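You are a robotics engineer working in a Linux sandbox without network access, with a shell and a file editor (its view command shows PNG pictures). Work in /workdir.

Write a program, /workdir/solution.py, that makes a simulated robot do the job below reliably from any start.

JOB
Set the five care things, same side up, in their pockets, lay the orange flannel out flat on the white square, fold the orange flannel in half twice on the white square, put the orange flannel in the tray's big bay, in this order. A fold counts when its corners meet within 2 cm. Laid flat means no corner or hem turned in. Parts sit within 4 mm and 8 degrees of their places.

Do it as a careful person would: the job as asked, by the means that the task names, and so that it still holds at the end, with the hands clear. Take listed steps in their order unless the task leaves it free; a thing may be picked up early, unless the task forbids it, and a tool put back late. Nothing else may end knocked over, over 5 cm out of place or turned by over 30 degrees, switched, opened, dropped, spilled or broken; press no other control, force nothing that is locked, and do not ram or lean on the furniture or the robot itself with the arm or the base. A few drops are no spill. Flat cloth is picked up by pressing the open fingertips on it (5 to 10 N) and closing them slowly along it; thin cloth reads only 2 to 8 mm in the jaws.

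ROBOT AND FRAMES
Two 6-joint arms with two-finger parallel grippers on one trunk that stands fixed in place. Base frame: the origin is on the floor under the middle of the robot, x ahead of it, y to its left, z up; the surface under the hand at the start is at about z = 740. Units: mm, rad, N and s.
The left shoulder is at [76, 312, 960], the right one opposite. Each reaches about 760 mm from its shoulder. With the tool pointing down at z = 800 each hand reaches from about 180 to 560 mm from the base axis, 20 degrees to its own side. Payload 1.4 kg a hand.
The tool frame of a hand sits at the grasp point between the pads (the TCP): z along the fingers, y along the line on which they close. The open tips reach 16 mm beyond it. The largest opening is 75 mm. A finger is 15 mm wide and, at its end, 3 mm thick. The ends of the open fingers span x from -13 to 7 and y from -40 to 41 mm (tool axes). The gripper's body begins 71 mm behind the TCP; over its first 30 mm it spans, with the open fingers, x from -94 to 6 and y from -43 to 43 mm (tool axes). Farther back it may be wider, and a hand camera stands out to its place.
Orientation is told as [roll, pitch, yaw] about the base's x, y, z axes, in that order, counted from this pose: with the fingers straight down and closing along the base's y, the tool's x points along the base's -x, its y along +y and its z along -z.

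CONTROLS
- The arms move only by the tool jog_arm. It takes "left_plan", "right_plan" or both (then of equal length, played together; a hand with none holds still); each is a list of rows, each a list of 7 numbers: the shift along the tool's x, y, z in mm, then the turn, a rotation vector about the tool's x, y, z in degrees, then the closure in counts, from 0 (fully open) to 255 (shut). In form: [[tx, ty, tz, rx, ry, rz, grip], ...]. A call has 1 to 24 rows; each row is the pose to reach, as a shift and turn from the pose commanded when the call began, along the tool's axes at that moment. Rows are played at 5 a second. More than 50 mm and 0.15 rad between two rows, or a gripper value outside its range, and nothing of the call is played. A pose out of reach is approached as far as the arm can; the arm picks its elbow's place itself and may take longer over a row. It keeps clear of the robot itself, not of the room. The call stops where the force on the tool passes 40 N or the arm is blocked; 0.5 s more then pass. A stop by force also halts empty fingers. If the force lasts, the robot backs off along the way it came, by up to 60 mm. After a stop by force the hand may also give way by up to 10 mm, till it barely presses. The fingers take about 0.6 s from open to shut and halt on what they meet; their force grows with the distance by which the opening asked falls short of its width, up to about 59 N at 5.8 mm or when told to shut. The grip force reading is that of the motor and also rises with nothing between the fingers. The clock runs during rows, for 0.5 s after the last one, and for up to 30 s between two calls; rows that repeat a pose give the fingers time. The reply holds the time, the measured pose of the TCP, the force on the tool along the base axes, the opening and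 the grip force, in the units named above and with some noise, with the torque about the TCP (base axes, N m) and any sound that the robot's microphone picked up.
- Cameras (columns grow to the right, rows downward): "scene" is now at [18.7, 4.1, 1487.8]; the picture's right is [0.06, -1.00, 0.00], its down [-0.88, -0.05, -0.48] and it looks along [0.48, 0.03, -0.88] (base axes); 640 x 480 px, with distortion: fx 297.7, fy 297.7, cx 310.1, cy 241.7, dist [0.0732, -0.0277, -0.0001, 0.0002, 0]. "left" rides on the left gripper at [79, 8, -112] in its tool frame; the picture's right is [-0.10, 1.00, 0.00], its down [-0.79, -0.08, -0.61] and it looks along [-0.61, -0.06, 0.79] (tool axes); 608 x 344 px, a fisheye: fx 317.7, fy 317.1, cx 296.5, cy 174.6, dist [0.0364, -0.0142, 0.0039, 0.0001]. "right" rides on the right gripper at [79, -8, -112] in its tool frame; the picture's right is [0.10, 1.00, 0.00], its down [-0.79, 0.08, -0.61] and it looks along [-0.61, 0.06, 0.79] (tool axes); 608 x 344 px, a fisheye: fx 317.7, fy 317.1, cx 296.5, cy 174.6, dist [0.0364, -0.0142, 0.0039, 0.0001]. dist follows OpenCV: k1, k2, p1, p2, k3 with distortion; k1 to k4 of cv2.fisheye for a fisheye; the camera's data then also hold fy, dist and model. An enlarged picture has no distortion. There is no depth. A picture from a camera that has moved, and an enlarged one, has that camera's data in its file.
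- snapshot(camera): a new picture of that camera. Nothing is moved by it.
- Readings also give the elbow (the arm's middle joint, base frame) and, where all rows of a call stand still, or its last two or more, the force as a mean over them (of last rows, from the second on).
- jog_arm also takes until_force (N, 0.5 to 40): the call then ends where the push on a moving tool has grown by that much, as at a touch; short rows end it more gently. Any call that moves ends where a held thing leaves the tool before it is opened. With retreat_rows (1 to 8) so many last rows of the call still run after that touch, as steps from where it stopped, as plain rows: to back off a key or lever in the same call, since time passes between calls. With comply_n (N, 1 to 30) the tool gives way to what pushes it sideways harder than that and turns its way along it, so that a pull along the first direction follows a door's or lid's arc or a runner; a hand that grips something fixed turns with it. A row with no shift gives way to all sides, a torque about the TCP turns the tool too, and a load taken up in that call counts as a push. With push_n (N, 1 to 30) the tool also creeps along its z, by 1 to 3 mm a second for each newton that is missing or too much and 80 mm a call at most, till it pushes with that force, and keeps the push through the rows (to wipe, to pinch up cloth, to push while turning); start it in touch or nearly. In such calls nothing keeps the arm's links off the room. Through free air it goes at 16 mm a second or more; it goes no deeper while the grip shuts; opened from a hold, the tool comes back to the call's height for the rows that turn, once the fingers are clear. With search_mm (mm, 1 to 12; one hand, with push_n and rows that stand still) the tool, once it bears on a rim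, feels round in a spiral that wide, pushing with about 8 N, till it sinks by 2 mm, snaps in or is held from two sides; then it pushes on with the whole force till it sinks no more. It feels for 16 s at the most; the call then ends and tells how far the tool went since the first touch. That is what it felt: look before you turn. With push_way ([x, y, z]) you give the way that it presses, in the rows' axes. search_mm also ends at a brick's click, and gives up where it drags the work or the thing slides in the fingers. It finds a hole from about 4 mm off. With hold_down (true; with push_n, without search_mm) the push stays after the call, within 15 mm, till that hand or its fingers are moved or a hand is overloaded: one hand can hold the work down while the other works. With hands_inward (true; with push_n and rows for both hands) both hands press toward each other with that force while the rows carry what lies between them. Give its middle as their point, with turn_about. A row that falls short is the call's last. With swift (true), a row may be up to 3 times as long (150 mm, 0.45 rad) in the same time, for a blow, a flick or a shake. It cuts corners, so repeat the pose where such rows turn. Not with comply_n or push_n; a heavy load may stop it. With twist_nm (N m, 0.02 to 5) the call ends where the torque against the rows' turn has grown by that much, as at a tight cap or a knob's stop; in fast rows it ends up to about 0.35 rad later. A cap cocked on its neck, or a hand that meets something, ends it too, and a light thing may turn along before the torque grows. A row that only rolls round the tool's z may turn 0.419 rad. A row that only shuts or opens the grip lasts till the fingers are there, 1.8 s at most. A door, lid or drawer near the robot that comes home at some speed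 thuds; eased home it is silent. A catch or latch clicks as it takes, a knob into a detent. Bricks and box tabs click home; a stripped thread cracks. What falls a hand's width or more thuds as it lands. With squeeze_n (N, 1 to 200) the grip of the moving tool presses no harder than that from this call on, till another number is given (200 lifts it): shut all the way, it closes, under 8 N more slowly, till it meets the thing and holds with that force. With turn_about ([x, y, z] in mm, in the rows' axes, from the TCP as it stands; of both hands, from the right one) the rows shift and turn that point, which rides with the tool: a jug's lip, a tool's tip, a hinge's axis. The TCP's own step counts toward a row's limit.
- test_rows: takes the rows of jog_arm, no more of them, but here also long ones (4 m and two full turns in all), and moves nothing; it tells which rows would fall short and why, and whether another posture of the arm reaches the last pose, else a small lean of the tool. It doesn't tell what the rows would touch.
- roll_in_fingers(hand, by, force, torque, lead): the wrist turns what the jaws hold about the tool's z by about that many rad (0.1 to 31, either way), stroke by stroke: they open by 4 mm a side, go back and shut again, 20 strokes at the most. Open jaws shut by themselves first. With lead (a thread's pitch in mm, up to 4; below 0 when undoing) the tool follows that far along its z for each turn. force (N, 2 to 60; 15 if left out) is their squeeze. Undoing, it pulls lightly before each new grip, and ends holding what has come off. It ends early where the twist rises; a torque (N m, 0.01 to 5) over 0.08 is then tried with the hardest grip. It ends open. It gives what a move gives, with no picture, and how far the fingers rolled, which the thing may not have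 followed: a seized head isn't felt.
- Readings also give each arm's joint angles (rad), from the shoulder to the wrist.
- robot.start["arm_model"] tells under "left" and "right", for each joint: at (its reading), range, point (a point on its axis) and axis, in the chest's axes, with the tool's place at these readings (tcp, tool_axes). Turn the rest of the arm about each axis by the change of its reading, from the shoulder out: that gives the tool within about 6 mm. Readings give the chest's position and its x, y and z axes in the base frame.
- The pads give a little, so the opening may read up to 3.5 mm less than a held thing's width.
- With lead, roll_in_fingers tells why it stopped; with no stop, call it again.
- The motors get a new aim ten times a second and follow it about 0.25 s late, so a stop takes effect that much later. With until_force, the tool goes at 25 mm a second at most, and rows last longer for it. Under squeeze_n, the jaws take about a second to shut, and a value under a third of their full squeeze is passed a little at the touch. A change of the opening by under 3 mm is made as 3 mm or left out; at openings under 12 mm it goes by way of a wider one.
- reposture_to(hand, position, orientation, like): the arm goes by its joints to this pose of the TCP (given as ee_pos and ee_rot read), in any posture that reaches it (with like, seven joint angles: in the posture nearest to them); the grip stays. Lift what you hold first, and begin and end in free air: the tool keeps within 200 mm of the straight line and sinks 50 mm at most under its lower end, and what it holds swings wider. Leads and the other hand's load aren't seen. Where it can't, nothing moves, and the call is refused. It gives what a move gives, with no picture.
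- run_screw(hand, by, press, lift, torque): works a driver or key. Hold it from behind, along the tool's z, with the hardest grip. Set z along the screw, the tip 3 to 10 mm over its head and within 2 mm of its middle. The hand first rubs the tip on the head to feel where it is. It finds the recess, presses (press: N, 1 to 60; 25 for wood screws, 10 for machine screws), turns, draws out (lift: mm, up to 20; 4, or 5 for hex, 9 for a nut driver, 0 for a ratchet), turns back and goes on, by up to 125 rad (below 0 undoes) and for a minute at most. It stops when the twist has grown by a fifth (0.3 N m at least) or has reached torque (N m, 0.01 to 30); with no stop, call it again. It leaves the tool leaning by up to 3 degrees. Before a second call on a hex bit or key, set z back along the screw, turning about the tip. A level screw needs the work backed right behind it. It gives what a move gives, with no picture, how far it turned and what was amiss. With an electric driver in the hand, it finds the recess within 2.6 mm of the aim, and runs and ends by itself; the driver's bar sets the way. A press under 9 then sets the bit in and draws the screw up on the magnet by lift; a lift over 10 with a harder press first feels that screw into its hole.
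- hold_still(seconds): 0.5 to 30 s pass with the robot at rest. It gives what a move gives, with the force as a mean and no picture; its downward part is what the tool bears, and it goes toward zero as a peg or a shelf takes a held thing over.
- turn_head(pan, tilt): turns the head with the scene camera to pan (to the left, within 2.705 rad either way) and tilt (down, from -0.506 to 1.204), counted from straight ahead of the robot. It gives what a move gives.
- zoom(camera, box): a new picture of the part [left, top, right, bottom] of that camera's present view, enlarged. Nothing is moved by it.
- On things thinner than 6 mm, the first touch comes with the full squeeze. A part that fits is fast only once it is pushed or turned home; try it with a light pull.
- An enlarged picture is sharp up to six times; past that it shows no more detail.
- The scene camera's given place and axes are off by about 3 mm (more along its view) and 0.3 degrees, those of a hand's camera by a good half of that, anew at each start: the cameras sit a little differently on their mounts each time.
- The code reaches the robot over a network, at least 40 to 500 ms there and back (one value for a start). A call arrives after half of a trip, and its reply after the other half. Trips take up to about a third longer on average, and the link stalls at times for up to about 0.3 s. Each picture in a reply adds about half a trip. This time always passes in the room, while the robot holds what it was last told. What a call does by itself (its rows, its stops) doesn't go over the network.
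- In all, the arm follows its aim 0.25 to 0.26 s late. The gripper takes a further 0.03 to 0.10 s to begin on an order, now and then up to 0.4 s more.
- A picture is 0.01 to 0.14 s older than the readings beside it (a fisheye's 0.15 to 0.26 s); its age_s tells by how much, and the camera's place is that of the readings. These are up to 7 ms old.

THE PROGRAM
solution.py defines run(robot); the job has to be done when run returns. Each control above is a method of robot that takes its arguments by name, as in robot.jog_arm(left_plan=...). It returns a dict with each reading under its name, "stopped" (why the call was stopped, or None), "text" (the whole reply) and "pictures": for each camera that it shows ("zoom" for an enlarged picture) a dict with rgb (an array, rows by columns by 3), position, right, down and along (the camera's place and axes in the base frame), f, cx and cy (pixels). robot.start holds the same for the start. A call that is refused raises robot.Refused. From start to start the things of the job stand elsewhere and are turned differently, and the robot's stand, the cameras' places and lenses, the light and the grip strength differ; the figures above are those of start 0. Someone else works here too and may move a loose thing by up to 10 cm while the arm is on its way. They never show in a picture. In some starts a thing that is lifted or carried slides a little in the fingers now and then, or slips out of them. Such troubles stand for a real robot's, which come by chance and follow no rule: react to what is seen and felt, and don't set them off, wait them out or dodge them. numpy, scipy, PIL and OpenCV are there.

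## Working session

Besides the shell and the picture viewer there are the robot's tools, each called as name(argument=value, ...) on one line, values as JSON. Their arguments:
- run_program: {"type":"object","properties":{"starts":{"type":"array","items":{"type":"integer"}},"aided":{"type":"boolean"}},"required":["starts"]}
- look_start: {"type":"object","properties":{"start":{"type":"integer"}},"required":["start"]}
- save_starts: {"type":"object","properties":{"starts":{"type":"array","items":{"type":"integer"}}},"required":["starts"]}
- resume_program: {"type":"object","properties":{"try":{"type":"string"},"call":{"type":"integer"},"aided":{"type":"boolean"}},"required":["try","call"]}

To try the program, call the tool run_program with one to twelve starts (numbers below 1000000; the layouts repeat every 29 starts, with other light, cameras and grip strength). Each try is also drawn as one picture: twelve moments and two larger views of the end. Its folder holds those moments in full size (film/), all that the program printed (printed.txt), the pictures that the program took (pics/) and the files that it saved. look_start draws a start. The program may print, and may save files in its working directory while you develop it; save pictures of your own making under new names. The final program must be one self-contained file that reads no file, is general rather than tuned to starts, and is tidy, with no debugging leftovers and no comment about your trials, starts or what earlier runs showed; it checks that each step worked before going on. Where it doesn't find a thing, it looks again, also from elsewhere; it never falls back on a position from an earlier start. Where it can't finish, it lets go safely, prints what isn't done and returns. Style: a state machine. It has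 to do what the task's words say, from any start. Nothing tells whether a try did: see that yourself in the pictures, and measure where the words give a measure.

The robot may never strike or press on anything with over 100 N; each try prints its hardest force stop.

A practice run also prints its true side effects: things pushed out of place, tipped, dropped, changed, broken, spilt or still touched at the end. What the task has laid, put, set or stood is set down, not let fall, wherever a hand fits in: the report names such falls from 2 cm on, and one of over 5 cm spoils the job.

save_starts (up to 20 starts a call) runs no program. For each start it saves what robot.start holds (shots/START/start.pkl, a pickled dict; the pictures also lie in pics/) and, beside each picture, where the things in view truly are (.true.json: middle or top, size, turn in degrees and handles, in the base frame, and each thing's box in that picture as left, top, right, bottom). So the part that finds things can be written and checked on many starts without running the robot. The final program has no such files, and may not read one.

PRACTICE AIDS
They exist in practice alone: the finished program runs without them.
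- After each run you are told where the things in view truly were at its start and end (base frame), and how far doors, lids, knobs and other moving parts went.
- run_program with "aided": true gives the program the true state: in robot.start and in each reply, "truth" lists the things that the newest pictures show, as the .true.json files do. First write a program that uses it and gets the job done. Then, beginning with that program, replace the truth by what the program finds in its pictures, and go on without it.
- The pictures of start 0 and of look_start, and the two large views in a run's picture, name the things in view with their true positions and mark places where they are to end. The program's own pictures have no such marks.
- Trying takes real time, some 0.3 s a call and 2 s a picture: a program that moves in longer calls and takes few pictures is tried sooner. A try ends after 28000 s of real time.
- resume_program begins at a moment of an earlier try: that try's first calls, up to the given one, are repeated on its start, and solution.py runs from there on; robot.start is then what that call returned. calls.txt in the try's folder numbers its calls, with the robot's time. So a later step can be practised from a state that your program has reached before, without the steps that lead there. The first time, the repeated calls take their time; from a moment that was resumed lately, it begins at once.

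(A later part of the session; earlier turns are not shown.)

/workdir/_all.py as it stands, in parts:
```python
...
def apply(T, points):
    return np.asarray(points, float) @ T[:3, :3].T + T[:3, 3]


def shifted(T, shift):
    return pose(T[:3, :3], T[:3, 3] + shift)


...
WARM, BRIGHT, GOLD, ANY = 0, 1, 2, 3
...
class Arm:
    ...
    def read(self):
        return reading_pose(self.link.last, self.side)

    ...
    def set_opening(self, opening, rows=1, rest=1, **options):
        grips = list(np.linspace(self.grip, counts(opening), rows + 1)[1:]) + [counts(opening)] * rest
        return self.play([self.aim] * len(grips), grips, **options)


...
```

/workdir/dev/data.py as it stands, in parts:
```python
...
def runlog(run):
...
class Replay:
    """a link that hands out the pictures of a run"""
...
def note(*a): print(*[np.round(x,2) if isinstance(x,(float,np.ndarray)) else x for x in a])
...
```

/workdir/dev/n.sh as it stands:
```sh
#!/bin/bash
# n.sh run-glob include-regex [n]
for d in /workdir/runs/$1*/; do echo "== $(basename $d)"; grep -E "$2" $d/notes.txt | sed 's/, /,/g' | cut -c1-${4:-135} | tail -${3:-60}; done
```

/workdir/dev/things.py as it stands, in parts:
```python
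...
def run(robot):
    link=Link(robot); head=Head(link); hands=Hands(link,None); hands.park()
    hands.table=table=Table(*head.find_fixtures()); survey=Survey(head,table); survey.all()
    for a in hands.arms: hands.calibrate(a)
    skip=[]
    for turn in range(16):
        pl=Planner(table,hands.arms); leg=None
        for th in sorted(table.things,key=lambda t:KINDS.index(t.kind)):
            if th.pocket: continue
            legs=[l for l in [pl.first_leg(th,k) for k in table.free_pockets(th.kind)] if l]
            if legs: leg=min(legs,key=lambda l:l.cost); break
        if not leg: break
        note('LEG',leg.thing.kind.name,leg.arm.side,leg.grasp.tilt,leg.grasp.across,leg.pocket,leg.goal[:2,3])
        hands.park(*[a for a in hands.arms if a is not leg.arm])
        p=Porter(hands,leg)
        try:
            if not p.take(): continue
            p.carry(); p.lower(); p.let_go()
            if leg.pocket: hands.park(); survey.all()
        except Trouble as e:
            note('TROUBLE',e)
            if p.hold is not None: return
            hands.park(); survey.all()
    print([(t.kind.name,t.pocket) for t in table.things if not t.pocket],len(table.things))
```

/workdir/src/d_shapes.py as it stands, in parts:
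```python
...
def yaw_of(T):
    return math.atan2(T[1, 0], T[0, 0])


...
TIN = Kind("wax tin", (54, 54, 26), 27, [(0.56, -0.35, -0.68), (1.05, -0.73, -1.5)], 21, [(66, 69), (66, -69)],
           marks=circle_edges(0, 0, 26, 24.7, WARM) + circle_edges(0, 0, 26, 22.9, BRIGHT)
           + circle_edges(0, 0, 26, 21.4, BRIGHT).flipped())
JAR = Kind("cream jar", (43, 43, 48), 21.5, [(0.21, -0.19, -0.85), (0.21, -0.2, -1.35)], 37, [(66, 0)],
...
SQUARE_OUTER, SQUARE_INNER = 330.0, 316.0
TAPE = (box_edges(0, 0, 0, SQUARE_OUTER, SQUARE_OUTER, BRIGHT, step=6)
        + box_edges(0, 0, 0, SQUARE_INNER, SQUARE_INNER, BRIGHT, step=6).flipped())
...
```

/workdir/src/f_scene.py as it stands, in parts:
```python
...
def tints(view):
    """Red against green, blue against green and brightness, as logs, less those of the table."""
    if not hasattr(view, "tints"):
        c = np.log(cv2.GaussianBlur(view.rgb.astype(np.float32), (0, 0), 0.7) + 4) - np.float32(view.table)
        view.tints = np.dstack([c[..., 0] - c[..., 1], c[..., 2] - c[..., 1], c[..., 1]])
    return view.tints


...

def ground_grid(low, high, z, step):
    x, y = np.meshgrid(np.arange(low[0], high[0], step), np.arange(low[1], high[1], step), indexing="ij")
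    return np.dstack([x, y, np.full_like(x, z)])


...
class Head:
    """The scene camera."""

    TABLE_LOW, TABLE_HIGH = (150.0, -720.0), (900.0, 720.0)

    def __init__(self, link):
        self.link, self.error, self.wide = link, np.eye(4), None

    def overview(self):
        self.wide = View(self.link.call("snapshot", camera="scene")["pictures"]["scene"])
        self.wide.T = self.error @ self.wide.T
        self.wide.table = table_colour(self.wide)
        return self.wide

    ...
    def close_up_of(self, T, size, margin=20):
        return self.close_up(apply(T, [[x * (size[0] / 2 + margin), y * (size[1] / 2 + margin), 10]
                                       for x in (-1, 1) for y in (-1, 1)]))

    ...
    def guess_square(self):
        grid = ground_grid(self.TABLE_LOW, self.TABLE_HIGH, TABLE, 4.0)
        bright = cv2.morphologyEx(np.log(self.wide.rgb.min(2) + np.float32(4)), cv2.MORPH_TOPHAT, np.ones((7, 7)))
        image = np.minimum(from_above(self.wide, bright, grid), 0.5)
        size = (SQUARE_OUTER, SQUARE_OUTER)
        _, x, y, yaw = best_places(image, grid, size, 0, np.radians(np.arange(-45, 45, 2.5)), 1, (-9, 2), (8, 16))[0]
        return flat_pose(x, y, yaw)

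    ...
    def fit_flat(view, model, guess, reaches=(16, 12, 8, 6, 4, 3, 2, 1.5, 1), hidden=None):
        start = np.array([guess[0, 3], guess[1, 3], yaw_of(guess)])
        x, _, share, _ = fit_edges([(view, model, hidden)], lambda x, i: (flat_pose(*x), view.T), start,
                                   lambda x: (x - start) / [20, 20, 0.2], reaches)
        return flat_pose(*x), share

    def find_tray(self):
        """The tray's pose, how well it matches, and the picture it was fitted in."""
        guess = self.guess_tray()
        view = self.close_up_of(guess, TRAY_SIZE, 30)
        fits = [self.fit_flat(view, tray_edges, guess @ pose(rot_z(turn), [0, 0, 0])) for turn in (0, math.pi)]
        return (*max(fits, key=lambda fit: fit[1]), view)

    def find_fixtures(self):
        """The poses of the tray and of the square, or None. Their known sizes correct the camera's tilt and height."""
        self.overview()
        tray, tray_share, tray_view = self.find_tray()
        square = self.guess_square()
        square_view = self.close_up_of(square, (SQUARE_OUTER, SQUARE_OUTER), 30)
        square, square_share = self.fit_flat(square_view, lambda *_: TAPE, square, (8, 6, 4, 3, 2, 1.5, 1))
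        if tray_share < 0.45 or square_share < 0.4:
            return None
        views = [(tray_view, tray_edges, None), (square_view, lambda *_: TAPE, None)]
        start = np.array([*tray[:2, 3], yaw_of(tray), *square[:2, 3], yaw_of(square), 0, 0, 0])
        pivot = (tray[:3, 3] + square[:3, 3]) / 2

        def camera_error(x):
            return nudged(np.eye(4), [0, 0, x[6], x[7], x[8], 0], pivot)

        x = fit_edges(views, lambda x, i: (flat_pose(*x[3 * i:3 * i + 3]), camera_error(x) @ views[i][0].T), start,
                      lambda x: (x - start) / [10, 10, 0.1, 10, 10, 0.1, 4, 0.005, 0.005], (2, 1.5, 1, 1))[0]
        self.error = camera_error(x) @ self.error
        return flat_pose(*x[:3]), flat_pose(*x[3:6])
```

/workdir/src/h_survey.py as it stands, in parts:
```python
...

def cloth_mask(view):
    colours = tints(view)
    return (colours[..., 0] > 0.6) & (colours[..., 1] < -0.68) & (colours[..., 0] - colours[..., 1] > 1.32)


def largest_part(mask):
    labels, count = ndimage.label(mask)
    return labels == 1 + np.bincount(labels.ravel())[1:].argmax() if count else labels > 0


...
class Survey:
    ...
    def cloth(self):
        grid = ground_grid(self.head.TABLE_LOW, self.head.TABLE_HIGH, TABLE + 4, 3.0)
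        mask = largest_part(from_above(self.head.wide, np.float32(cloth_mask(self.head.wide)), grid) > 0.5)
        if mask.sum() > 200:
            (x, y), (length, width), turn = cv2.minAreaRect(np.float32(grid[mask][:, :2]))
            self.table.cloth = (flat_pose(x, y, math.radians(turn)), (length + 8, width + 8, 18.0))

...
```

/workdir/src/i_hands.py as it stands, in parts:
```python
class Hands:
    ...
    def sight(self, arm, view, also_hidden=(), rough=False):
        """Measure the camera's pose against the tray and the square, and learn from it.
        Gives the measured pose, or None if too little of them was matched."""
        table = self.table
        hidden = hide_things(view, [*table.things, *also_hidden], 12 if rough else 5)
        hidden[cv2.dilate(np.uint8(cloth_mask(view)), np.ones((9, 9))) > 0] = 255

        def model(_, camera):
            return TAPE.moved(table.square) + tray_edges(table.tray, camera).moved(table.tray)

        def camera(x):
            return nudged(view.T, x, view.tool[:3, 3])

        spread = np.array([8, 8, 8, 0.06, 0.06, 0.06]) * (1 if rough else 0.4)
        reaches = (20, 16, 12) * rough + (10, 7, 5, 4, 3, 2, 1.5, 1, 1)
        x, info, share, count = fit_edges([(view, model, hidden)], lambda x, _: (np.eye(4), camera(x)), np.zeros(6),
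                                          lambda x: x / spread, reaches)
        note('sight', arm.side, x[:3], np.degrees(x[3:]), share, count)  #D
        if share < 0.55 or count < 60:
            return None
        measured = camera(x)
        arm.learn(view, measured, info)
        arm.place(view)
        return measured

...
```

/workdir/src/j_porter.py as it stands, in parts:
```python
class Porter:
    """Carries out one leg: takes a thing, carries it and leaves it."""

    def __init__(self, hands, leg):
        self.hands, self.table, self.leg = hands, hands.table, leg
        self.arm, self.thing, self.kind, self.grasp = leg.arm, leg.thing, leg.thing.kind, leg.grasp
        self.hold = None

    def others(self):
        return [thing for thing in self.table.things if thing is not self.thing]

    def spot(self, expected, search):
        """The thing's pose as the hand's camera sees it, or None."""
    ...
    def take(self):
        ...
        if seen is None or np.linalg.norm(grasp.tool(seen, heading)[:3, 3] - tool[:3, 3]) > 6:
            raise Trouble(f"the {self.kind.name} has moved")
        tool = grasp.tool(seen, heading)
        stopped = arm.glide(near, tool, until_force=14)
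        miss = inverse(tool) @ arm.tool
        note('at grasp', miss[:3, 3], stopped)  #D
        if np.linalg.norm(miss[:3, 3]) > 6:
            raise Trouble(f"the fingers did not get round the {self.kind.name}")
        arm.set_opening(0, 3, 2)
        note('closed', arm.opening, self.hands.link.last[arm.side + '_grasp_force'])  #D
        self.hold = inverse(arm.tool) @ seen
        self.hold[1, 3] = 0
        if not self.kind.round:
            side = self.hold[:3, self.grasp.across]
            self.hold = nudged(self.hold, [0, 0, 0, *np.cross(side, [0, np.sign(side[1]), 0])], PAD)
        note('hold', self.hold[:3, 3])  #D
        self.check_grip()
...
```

View /workdir/v/o.png

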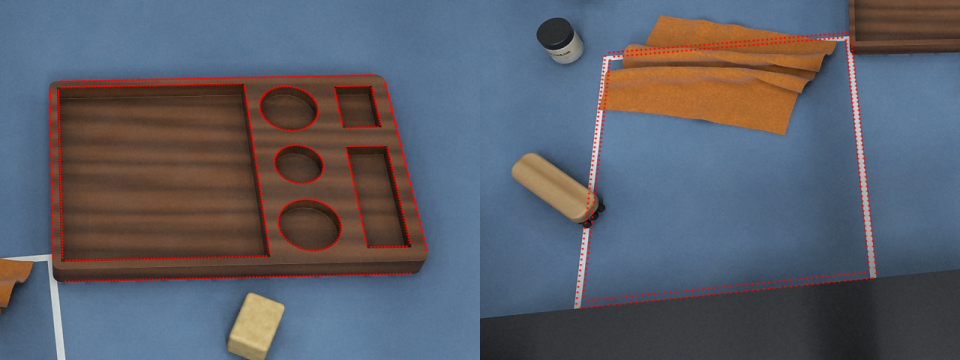

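```bash
cd /workdir && python3 - <<'E'
s=open('src/f_scene.py').read()
s=s.replace('''def ground_grid(''','''def cloth_mask(view, grow=0):
    colours = tints(view)
    mask = (colours[..., 0] > 0.6) & (colours[..., 1] < -0.68) & (colours[..., 0] - colours[..., 1] > 1.32)
    return cv2.dilate(np.uint8(mask) * 255, np.ones((2 * grow + 1,) * 2))


def ground_grid(''',1)
s=s.replace("(150.0, -720.0), (900.0, 720.0)","(190.0, -720.0), (900.0, 720.0)")
a=s.index("    def find_fixtures"); b=s.index("        views = [(tray_view")
s=s[:a]+'''    def tape_edges(self, square, _):
        """The tape's edges, but for those behind the robot's own platform."""
        return TAPE[apply(square, TAPE.points)[:, 0] > self.TABLE_LOW[0] + 5]

    def find_square(self):
        guess = self.guess_square()
        view = self.close_up_of(guess, (SQUARE_OUTER, SQUARE_OUTER), 30)
        view.hidden = cloth_mask(view, 3)
        fits = [self.fit_flat(view, self.tape_edges, shifted(guess, [x, 0, 0]), (6, 4, 3, 2, 1.5, 1), view.hidden)
                for x in (0, -7, 7, -14, 14, -21, 21)]
        return (*max(fits, key=lambda fit: fit[1]), view)

    def find_fixtures(self):
        """The poses of the tray and of the square, or None. Their known sizes correct the camera's tilt and height."""
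        self.overview()
        tray, tray_share, tray_view = self.find_tray()
        square, square_share, square_view = self.find_square()
        note('fixtures', tray[:2, 3], tray_share, square[:2, 3], math.degrees(yaw_of(square)), square_share)  #D
        if tray_share < 0.45 or square_share < 0.45:
            return None
'''+s[b:].replace("(square_view, lambda *_: TAPE, None)","(square_view, self.tape_edges, square_view.hidden)")
s=s.replace("        self.error = camera_error(x) @ self.error\n","        self.error = camera_error(x) @ self.error\n        note('camera', x[:2], x[3:5], math.degrees(x[5]), x[6], np.degrees(x[7:]))  #D\n")
open('src/f_scene.py','w').write(s)
s=open('src/h_survey.py').read()
a=s.index("def cloth_mask"); b=s.index("def largest_part")
s=s[:a]+s[b:]
s=s.replace("np.float32(cloth_mask(self.head.wide)), grid) > 0.5","cloth_mask(self.head.wide), grid) > 127")
open('src/h_survey.py','w').write(s)
s=open('src/i_hands.py').read()
s=s.replace('''        hidden[cv2.dilate(np.uint8(cloth_mask(view)), np.ones((9, 9))) > 0] = 255
''','''        hidden |= cloth_mask(view, 4)
''')
open('src/i_hands.py','w').write(s)
s=open('src/d_shapes.py').read()
s=s.replace("step=6","step=4").replace("26, 22.9, BRIGHT","26, 22.8, BRIGHT").replace("26, 21.4, BRIGHT","26, 21.5, BRIGHT")
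open('src/d_shapes.py','w').write(s)
s=open('src/j_porter.py').read()
s=s.replace("arm.set_opening(0, 3, 2)","arm.set_opening(0, 3, 5, squeeze_n=self.SQUEEZE)").replace('''leaves it."""
''','''leaves it."""

    SQUEEZE = 18
''',1)
open('src/j_porter.py','w').write(s)
E
cat > /tmp/t.py <<'E'
exec(open('/workdir/dev/data.py').read())
st,pics=runlog('039_start20'); h=Head(Replay(pics)); h.find_fixtures()
st,pics=runlog('039_start8'); h=Head(Replay(pics)); h.find_fixtures()
E
python3 /tmp/t.py; cat >> dev/things.py <<'E'
E
sed -i "s/            note('TROUBLE',e)/            note('TROUBLE',e,link.last['time_s'])/" dev/things.py; dev/mk.sh dev/log0.py dev/things.py
```

```text
fixtures [ 582.85 -205.78] 0.83 [350.26 129.72] 0.03 0.56
camera [ 579.89 -204.39] [347.53 129.87] 0.05 -3.83 [-0.12 -0.02]
fixtures [ 501.57 -202.6 ] 0.99 [344.86 136.44] -0.14 0.53
camera [ 498.79 -201.34] [341.52 133.99] -0.07 -4.85 [-0.17 -0.18]
```

run_program(starts=[8,20,22,4], aided=true)

```text
start 8: the program ran to its end; ended at 240 s after 127 calls; force stops 0; side effects: none; picture: runs/040_start8/film.png
truly, at the start (base frame, mm): wooden care tray middle [505.0, -206.0, 751.0], turned 168.0 degrees; small wax tin middle [583.0, 397.0, 753.0], turned 116.0 degrees; crepe eraser middle [529.0, -412.0, 754.0], turned -75.0 degrees; small wax tin middle [338.0, -497.0, 753.0], turned 34.0 degrees; cream jar middle [456.0, 401.0, 764.0], turned -63.0 degrees; welt brush middle [264.0, 368.0, 758.0], turned -24.0 degrees; orange flannel middle [491.0, 135.0, 749.0], its own corners [[398.0, 49.0, 741.0], [533.0, -20.0, 743.0], [588.0, 222.0, 741.0], [446.0, 286.0, 741.0]], 57% lying open; white square top [347.0, 130.0, 740.0], turned -90.0 degrees; tray's big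 bay top [570.0, -219.0, 745.0], turned 168.0 degrees
truly, at the end (base frame, mm): wooden care tray middle [505.0, -206.0, 751.0], turned 168.0 degrees; small wax tin middle [454.0, -125.0, 762.0], turned 23.0 degrees; crepe eraser middle [361.0, -247.0, 763.0], turned -12.0 degrees; small wax tin middle [426.0, -260.0, 762.0], turned 76.0 degrees; cream jar middle [456.0, 401.0, 764.0], turned -63.0 degrees; welt brush middle [286.0, 25.0, 758.0], turned -87.0 degrees; orange flannel middle [491.0, 135.0, 749.0], its own corners [[398.0, 49.0, 741.0], [533.0, -20.0, 743.0], [588.0, 222.0, 741.0], [446.0, 286.0, 741.0]], 57% lying open; white square top [347.0, 130.0, 740.0], turned -90.0 degrees; tray's big bay top [570.0, -219.0, 745.0], turned 168.0 degrees

start 20: the program ran to its end; ended at 464 s after 238 calls; force stops 0; side effects: none; picture: runs/040_start20/film.png
truly, at the start (base frame, mm): wooden care tray middle [580.0, -205.0, 751.0], turned -94.0 degrees; small wax tin middle [635.0, 321.0, 753.0], turned -126.0 degrees; crepe eraser middle [411.0, -199.0, 754.0], turned 59.0 degrees; small wax tin middle [351.0, -519.0, 753.0], turned -99.0 degrees; cream jar middle [526.0, 343.0, 764.0], turned -121.0 degrees; welt brush middle [322.0, 322.0, 758.0], turned 142.0 degrees; orange flannel middle [470.0, 141.0, 749.0], its own corners [[373.0, 59.0, 741.0], [504.0, -16.0, 743.0], [572.0, 223.0, 741.0], [432.0, 294.0, 741.0]], 57% lying open; white square top [347.0, 130.0, 740.0], turned -90.0 degrees; tray's big bay top [584.0, -139.0, 745.0], turned -94.0 degrees
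truly, at the end (base frame, mm): wooden care tray middle [579.0, -207.0, 751.0], turned -94.0 degrees; small wax tin middle [643.0, -277.0, 762.0], turned 99.0 degrees; crepe eraser middle [639.0, -344.0, 763.0], turned 86.0 degrees; small wax tin middle [507.0, -266.0, 762.0], turned -55.0 degrees; cream jar middle [574.0, -274.0, 773.0], turned 42.0 degrees; welt brush middle [531.0, -337.0, 767.0], turned 86.0 degrees; orange flannel middle [470.0, 141.0, 749.0], its own corners [[373.0, 59.0, 741.0], [504.0, -16.0, 743.0], [572.0, 223.0, 741.0], [432.0, 294.0, 741.0]], 58% lying open; white square top [347.0, 130.0, 740.0], turned -90.0 degrees; tray's big bay top [584.0, -141.0, 745.0], turned -94.0 degrees
[] 5

start 22: the program ran to its end; ended at 143 s after 79 calls; force stops 0; side effects: care crepe is still touched; picture: runs/040_start22/film.png
truly, at the start (base frame, mm): wooden care tray middle [670.0, -215.0, 751.0], turned -146.0 degrees; small wax tin middle [404.0, 314.0, 753.0], turned -70.0 degrees; crepe eraser middle [493.0, -552.0, 754.0], turned 146.0 degrees; small wax tin middle [305.0, -264.0, 753.0], turned 45.0 degrees; cream jar middle [257.0, 312.0, 764.0], turned -56.0 degrees; welt brush middle [380.0, 483.0, 758.0], turned 28.0 degrees; orange flannel middle [536.0, 150.0, 749.0], its own corners [[455.0, 53.0, 741.0], [600.0, 3.0, 742.0], [621.0, 249.0, 741.0], [471.0, 294.0, 741.0]], 58% lying open; white square top [347.0, 130.0, 740.0], turned -90.0 degrees; tray's big bay top [725.0, -178.0, 745.0], turned -146.0 degrees
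truly, at the end (base frame, mm): wooden care tray middle [670.0, -215.0, 751.0], turned -146.0 degrees; small wax tin middle [404.0, 314.0, 753.0], turned -70.0 degrees; crepe eraser middle [599.0, -349.0, 773.0], turned -146.0 degrees; small wax tin middle [305.0, -264.0, 753.0], turned 45.0 degrees; cream jar middle [257.0, 312.0, 764.0], turned -56.0 degrees; welt brush middle [380.0, 483.0, 758.0], turned 28.0 degrees; orange flannel middle [536.0, 150.0, 749.0], its own corners [[455.0, 53.0, 741.0], [600.0, 3.0, 742.0], [621.0, 249.0, 741.0], [471.0, 294.0, 741.0]], 58% lying open; white square top [347.0, 130.0, 740.0], turned -90.0 degrees; tray's big bay top [725.0, -178.0, 745.0], turned -146.0 degrees

start 4: the program ran to its end; ended at 161 s after 88 calls; force stops 0; side effects: care brush is still touched; picture: runs/040_start4/film.png
truly, at the start (base frame, mm): wooden care tray middle [354.0, -139.0, 751.0], turned 3.0 degrees; small wax tin middle [333.0, 392.0, 753.0], turned 168.0 degrees; crepe eraser middle [528.0, -440.0, 754.0], turned -10.0 degrees; small wax tin middle [594.0, -219.0, 753.0], turned 47.0 degrees; cream jar middle [470.0, 468.0, 764.0], turned 61.0 degrees; welt brush middle [637.0, 397.0, 758.0], turned 140.0 degrees; orange flannel middle [491.0, 135.0, 749.0], its own corners [[398.0, 49.0, 741.0], [533.0, -20.0, 743.0], [588.0, 222.0, 741.0], [446.0, 286.0, 741.0]], 57% lying open; white square top [347.0, 130.0, 740.0], turned -90.0 degrees; tray's big bay top [288.0, -142.0, 745.0], turned 3.0 degrees
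truly, at the end (base frame, mm): wooden care tray middle [325.0, -159.0, 751.0], turned 6.0 degrees; small wax tin middle [333.0, 392.0, 753.0], turned 168.0 degrees; crepe eraser middle [535.0, -278.0, 757.0], turned -163.0 degrees; small wax tin middle [594.0, -219.0, 753.0], turned 47.0 degrees; cream jar middle [470.0, 468.0, 764.0], turned 61.0 degrees; welt brush middle [500.0, -78.0, 777.0], turned 4.0 degrees; orange flannel middle [491.0, 135.0, 749.0], its own corners [[398.0, 49.0, 741.0], [533.0, -20.0, 743.0], [588.0, 222.0, 741.0], [446.0, 286.0, 741.0]], 57% lying open; white square top [347.0, 130.0, 740.0], turned -90.0 degrees; tray's big bay top [259.0, -166.0, 745.0], turned 6.0 degrees
```

```bash
cd /workdir && dev/n.sh 040_start8 'LEG|TROUB|aim|lowered|closed|spot|load|at grasp|sight' 5;  dev/n.sh 040_start20 'TROUB|lowered|LEG' 30 100; dev/n.sh 040_start22 'LEG|TROUB|aim|lowered|closed|spot|load|at grasp' 22;  dev/n.sh 040_start4 'LEG|TROUB|aim|lowered|closed|spot|load|at grasp|carry|pocket|tray' 24
```

```text
== 040_start8
[121] spot welt brush [0.1,-0.5,0.2] 1.0
[122] at grasp [0.05,-1.11,-0.59] None
[123] closed 35.6 16.8
[126] load 0.84 [0.06,0.0,-0.09] [1.26,0.53,36.53] [-0.0,-0.0,-0.1]
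[127] TROUBLE stopped in row 9 (left hand): the held thing left the tool; the commanded pose is now the measured one 239.5
== 040_start20
[37] LEG crepe eraser right 0.46 0 (133,69.4) [639.65,-342.02]
[58] lowered [0.41,-4.2,2.02] None [-2.25,0.32,4.81]
[63] LEG wax tin right 0.0 0 (66,-69) [506.39,-265.36]
[78] lowered [0.08,0.61,6.97] stopped in row 6 (right hand): the force on the tool changed by as muc
[85] lowered [-2.61,2.6,4.15] stopped in row 8 (right hand): the force on the tool changed by as muc
[90] LEG wax tin left 0.46 0 None [280.0,-30.0]
[105] lowered [-1.15,-0.71,0.73] stopped in row 6 (left hand): the force on the tool changed by as m
[107] LEG wax tin right 0.46 0 (66,69) [643.97,-276.88]
[125] lowered [-0.16,0.23,0.77] stopped in row 8 (right hand): the force on the tool changed by as m
[130] LEG welt brush left 0.0 0 None [310.0,-90.0]
[143] lowered [0.78,0.1,1.17] stopped in row 7 (left hand): the force on the tool changed by as much
[145] LEG welt brush right 0.0 0 (133,-37.4) [533.34,-336.69]
[164] lowered [-0.07,2.06,4.35] stopped in row 8 (right hand): the force on the tool changed by as m
[170] LEG welt brush right 0.0 0 (133,-37.4) [533.46,-336.71]
[187] lowered [-0.05,1.05,0.18] None [0.29,-0.12,2.77]
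[192] LEG cream jar left 0.12 0 None [280.0,-30.0]
[205] lowered [-2.21,-1.0,0.27] stopped in row 7 (left hand): the force on the tool changed by as mu
[207] LEG cream jar right 0.0 0 (66,0) [575.15,-272.29]
[225] lowered [1.47,-1.93,11.88] stopped in row 5 (right hand): the force on the tool changed by as 
[233] lowered [0.64,0.14,0.3] None [0.35,0.18,-0.03]
== 040_start22
[38] LEG crepe eraser right 0.36 1 (133,69.4) [600.73,-344.46]
[41] spot crepe eraser [0.2,1.1,1.3] 1.0
[43] spot crepe eraser [-0.5,-0.5,0.2] 1.0
[44] at grasp [0.07,0.76,1.31] None
[45] closed 48.3 14.4
[48] load 0.83 [-0.71,0.08,1.12] [9.65,0.17,28.78] [1.96,-3.1,0.13]
[53] load 0.96 [-1.01,0.0,0.6] [9.61,0.23,28.69] [1.12,-1.76,-0.02]
[53] aim [2.06,2.34,21.48] [0.14,0.06,-0.59] tray [2.1,2.3,21.5] TRUE [ 1.9  3.6 21.5]
[57] load 0.98 [-0.85,-0.02,0.36] [9.55,0.27,28.55] [1.13,-1.76,-0.07]
[57] aim [-0.55,1.24,20.89] [0.02,-0.12,0.19] tray [-0.5,1.2,20.9] TRUE [-0.6  1.7 20.5]
[58] lowered [3.11,-1.79,12.06] stopped in row 3 (right hand): the force on the tool changed by as much as was asked; the commanded pos
[60] load 0.96 [-0.47,-0.07,0.09] [9.46,0.25,28.49] [0.65,-1.25,0.07]
[65] load 0.96 [-0.42,-0.06,-0.04] [9.41,0.24,28.4] [0.74,-1.29,0.16]
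[65] aim [-4.16,2.64,25.6] [0.51,0.52,-0.22] tray [-4.1,2.6,25.6] TRUE [-3.1  3.4 26.5]
[70] load 0.98 [-0.39,-0.07,-0.18] [9.47,0.19,28.55] [0.85,-1.44,0.06]
[70] aim [1.04,-0.18,18.42] [0.23,-0.09,0.1] tray [1.0,-0.2,18.4] TRUE [ 1.1  0.6 18.5]
[71] lowered [-2.46,3.31,13.57] stopped in row 6 (right hand): the force on the tool changed by as much as was asked; the commanded pos
[73] load 0.94 [0.75,-0.19,-1.84] [8.39,0.32,30.23] [0.66,-1.22,0.07]
[78] load 0.96 [0.68,-0.19,-1.91] [8.47,0.28,30.39] [0.88,-1.51,0.03]
[78] aim [1.45,-0.64,17.2] [0.09,0.14,-0.05] tray [1.4,-0.7,17.2] TRUE [ 3.3  0.3 18.5]
[79] lowered [-0.77,1.58,6.85] stopped in row 7 (right hand): the force on the tool changed by as much as was asked; the commanded pose
[79] TROUBLE the right hand does not reach [ 604. -342.  803.] 142.6
== 040_start4
[45] closed 48.3 14.6
[45] carry [20.0,20.0,20.0,20.0,20.0,20.0,44.0,44.0,44.0,44.0,44.0,44.0,40.0,40.0,40.0,40.0,40.0,40.0]
[47] TROUBLE the crepe eraser is not in the jaws 89.4
[50] tray [354.73,-141.14] 2.68 0.81
[53] LEG crepe eraser left 0.7 0 None [340.0,120.0]
[56] spot crepe eraser [-3.3,4.4,0.9] 0.36
[56] TROUBLE the crepe eraser is not where it was 103.6
[59] tray [354.73,-141.16] 2.69 0.81
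[62] LEG crepe eraser left 0.7 0 None [340.0,120.0]
[65] spot crepe eraser [-3.5,4.2,0.8] 0.36
[65] TROUBLE the crepe eraser is not where it was 117.8
[68] tray [354.73,-141.15] 2.68 0.81
[71] LEG crepe eraser left 0.7 0 None [340.0,120.0]
[74] spot crepe eraser [-14.7,-5.7,7.3] 0.5
[74] LEG crepe eraser left 0.62 0 None [340.0,90.0]
[77] spot crepe eraser [-33.9,-41.2,9.7] 0.73
[77] LEG crepe eraser left 0.46 0 (133,69.4) [484.33,-65.6]
[80] spot crepe eraser [0.2,0.2,11.2] 0.68
[82] spot crepe eraser [-0.2,0.1,0.2] 0.67
[83] at grasp [-1.13,1.44,0.22] None
[84] closed 35.4 14.9
[84] carry [56.0,56.0,56.0,56.0,56.0,56.0,36.0,36.0,36.0,36.0,36.0,36.0,36.0,36.0,36.0,36.0,36.0,36.0,36.0,40.0,40.0,40.0,40.0,40.0,40.
[88] load 0.33 [-13.05,2.08,-4.31] [12.24,-0.19,26.9] [-16.51,-2.08,-2.56]
[88] TROUBLE the tray is not where it was 160.8
```

```bash
cd /workdir && dev/n.sh 040_start22 'settle' 16 200 | sed 's/\.0\([],]\)/\1/g'; python3 - <<'E'
import pickle,numpy as np
for run,rg in (('040_start8',range(123,127)),('040_start4',range(44,47))):
  st,LOG,_=pickle.load(open(f'/workdir/runs/{run}/log.pkl','rb'))
  s='left' if '8' in run[-1] else 'right'
  for i in rg:
    n,k,r=LOG[i]; print(i,n,len(k.get(s+'_plan',[])),r.get('time_s'),r.get(s+'_ee_pos'),r.get(s+'_opening'),r.get(s+'_grasp_force'),str(r.get('stopped'))[:50],[l for l in r['text'].split('\n') if 'sound' in l or 'hear' in l])
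E
```

```text
== 040_start22
[52] settle [-0.31,-1.49,-1.87] [0.22,-0.13,0.21] [2,-5,7,-13,11,11] [2.2,0.9,5.3,-2.6,-0.9,-2.4] [1,-1,1,-1,1,1]
[54] settle [-0.55,0.93,0.13] [0.2,-0.16,-0.05] [3,-5,10,-15,10,9] [-2.3,22.6,-45.6,27.6,-1.5,-2.3] [1,-1,1,-1,1,1]
[55] settle [3.12,1.05,1.04] [-0.63,0.54,0.16] [1,16,-17,10,9,7] [2.5,-15.3,24.3,-24.5,3.3,2.4] [1,-1,1,-1,1,1]
[56] settle [-0.52,-0.51,0.13] [-0.11,0.08,-0.16] [2,6,-2,-5,11,9] [0.1,-28,56.9,-31.5,0.7,3.3] [1,-1,1,-1,1,1]
[61] settle [-4.65,-3.31,0.97] [1,-0.69,-0.01] [2,6,-2,-5,11,9] [-2.6,-15.6,31.1,5.6,-6.8,-6.2] [1,-1,1,-1,1,1]
[62] settle [1.52,0.74,-1.73] [-0.13,0.53,0.07] [0,-8,25,1,5,3] [0,-5.1,15.9,-20,-3.9,0.5] [1,-1,1,-1,1,1]
[63] settle [3.54,0.9,4.98] [-0.37,0.42,0.07] [0,-11,34,-11,2,4] [1,-0.8,-20.6,10.9,0.7,1.8] [1,-1,1,-1,1,1]
[64] settle [-3.01,-1.47,-2.42] [0.35,-0.39,0.24] [1,-11,22,-5,3,5] [-0.3,-14.2,40.4,-16.9,-0.5,-6.3] [1,-1,1,-1,1,1]
[66] settle [0.93,0.32,1.34] [-0.2,-0.01,-0.08] [0,-20,40,-15,2,1] [0.9,2.9,-11.8,6.4,3.1,2.6] [1,-1,1,-1,1,1]
[67] settle [0.18,1.19,-1.58] [-0.2,0.04,-0.08] [1,-17,29,-9,5,3] [-0.3,8.6,-11.3,-0.4,2.2,1.6] [1,-1,1,-1,1,1]
[68] settle [-2.54,0.16,-2.13] [0.45,-0.32,0.21] [1,-12,23,-10,7,4] [-2.8,12.5,-14.8,12.1,-3.3,-8.2] [1,-1,1,-1,1,1]
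[69] settle [0.95,-0.1,1.2] [0.06,0.27,-0.18] [-1,-4,14,-2,5,-1] [-0.6,-3.2,1.1,-1.1,-3.8,3.1] [1,-1,1,-1,1,1]
[74] settle [3.26,1.11,3.62] [-0.49,0.71,0.19] [-1,-6,14,-3,2,1] [0.5,-20.3,24.4,-19.9,-0.8,0.2] [1,-1,1,-1,1,1]
[75] settle [3.16,1.46,1.66] [-0.4,0.48,0.13] [-1,-25,36,-21,2,1] [1,3.7,-16.5,1.1,0.5,0.9] [1,-1,1,-1,1,1]
[76] settle [-2.88,-0.8,-4.5] [0.16,-0.21,-0.19] [0,-22,26,-20,2,2] [-0.7,-12.1,44.2,-27.5,-0.1,1.8] [1,-1,1,-1,1,1]
[77] settle [0.94,0.7,1.34] [0.07,-0.04,0.02] [-0,-30,44,-37,2,3] [-0.5,17.6,-41.6,25.2,-0.5,-1.2] [1,-1,1,-1,1,1]
123 jog_arm 2 233.2 [265.6, 369.8, 797.8] 35.6 15.9 None []
124 jog_arm 17 237.2 [290.3, 31.6, 804.0] 35.6 15.4 None []
125 snapshot 0 None None None None None []
126 jog_arm 9 239.5 [289.0, 28.5, 794.0] 26.4 0.1 stopped in row 9 (left hand): the held thing left  []
44 jog_arm 8 85.3 [533.1, -439.3, 770.7] 48.3 14.6 None []
45 jog_arm 2 86.4 [534.4, -439.3, 788.5] 48.3 14.2 None []
46 jog_arm 20 89.4 [547.2, -237.8, 812.1] 30.3 0.1 stopped in row 9 (right hand): the held thing left []
```

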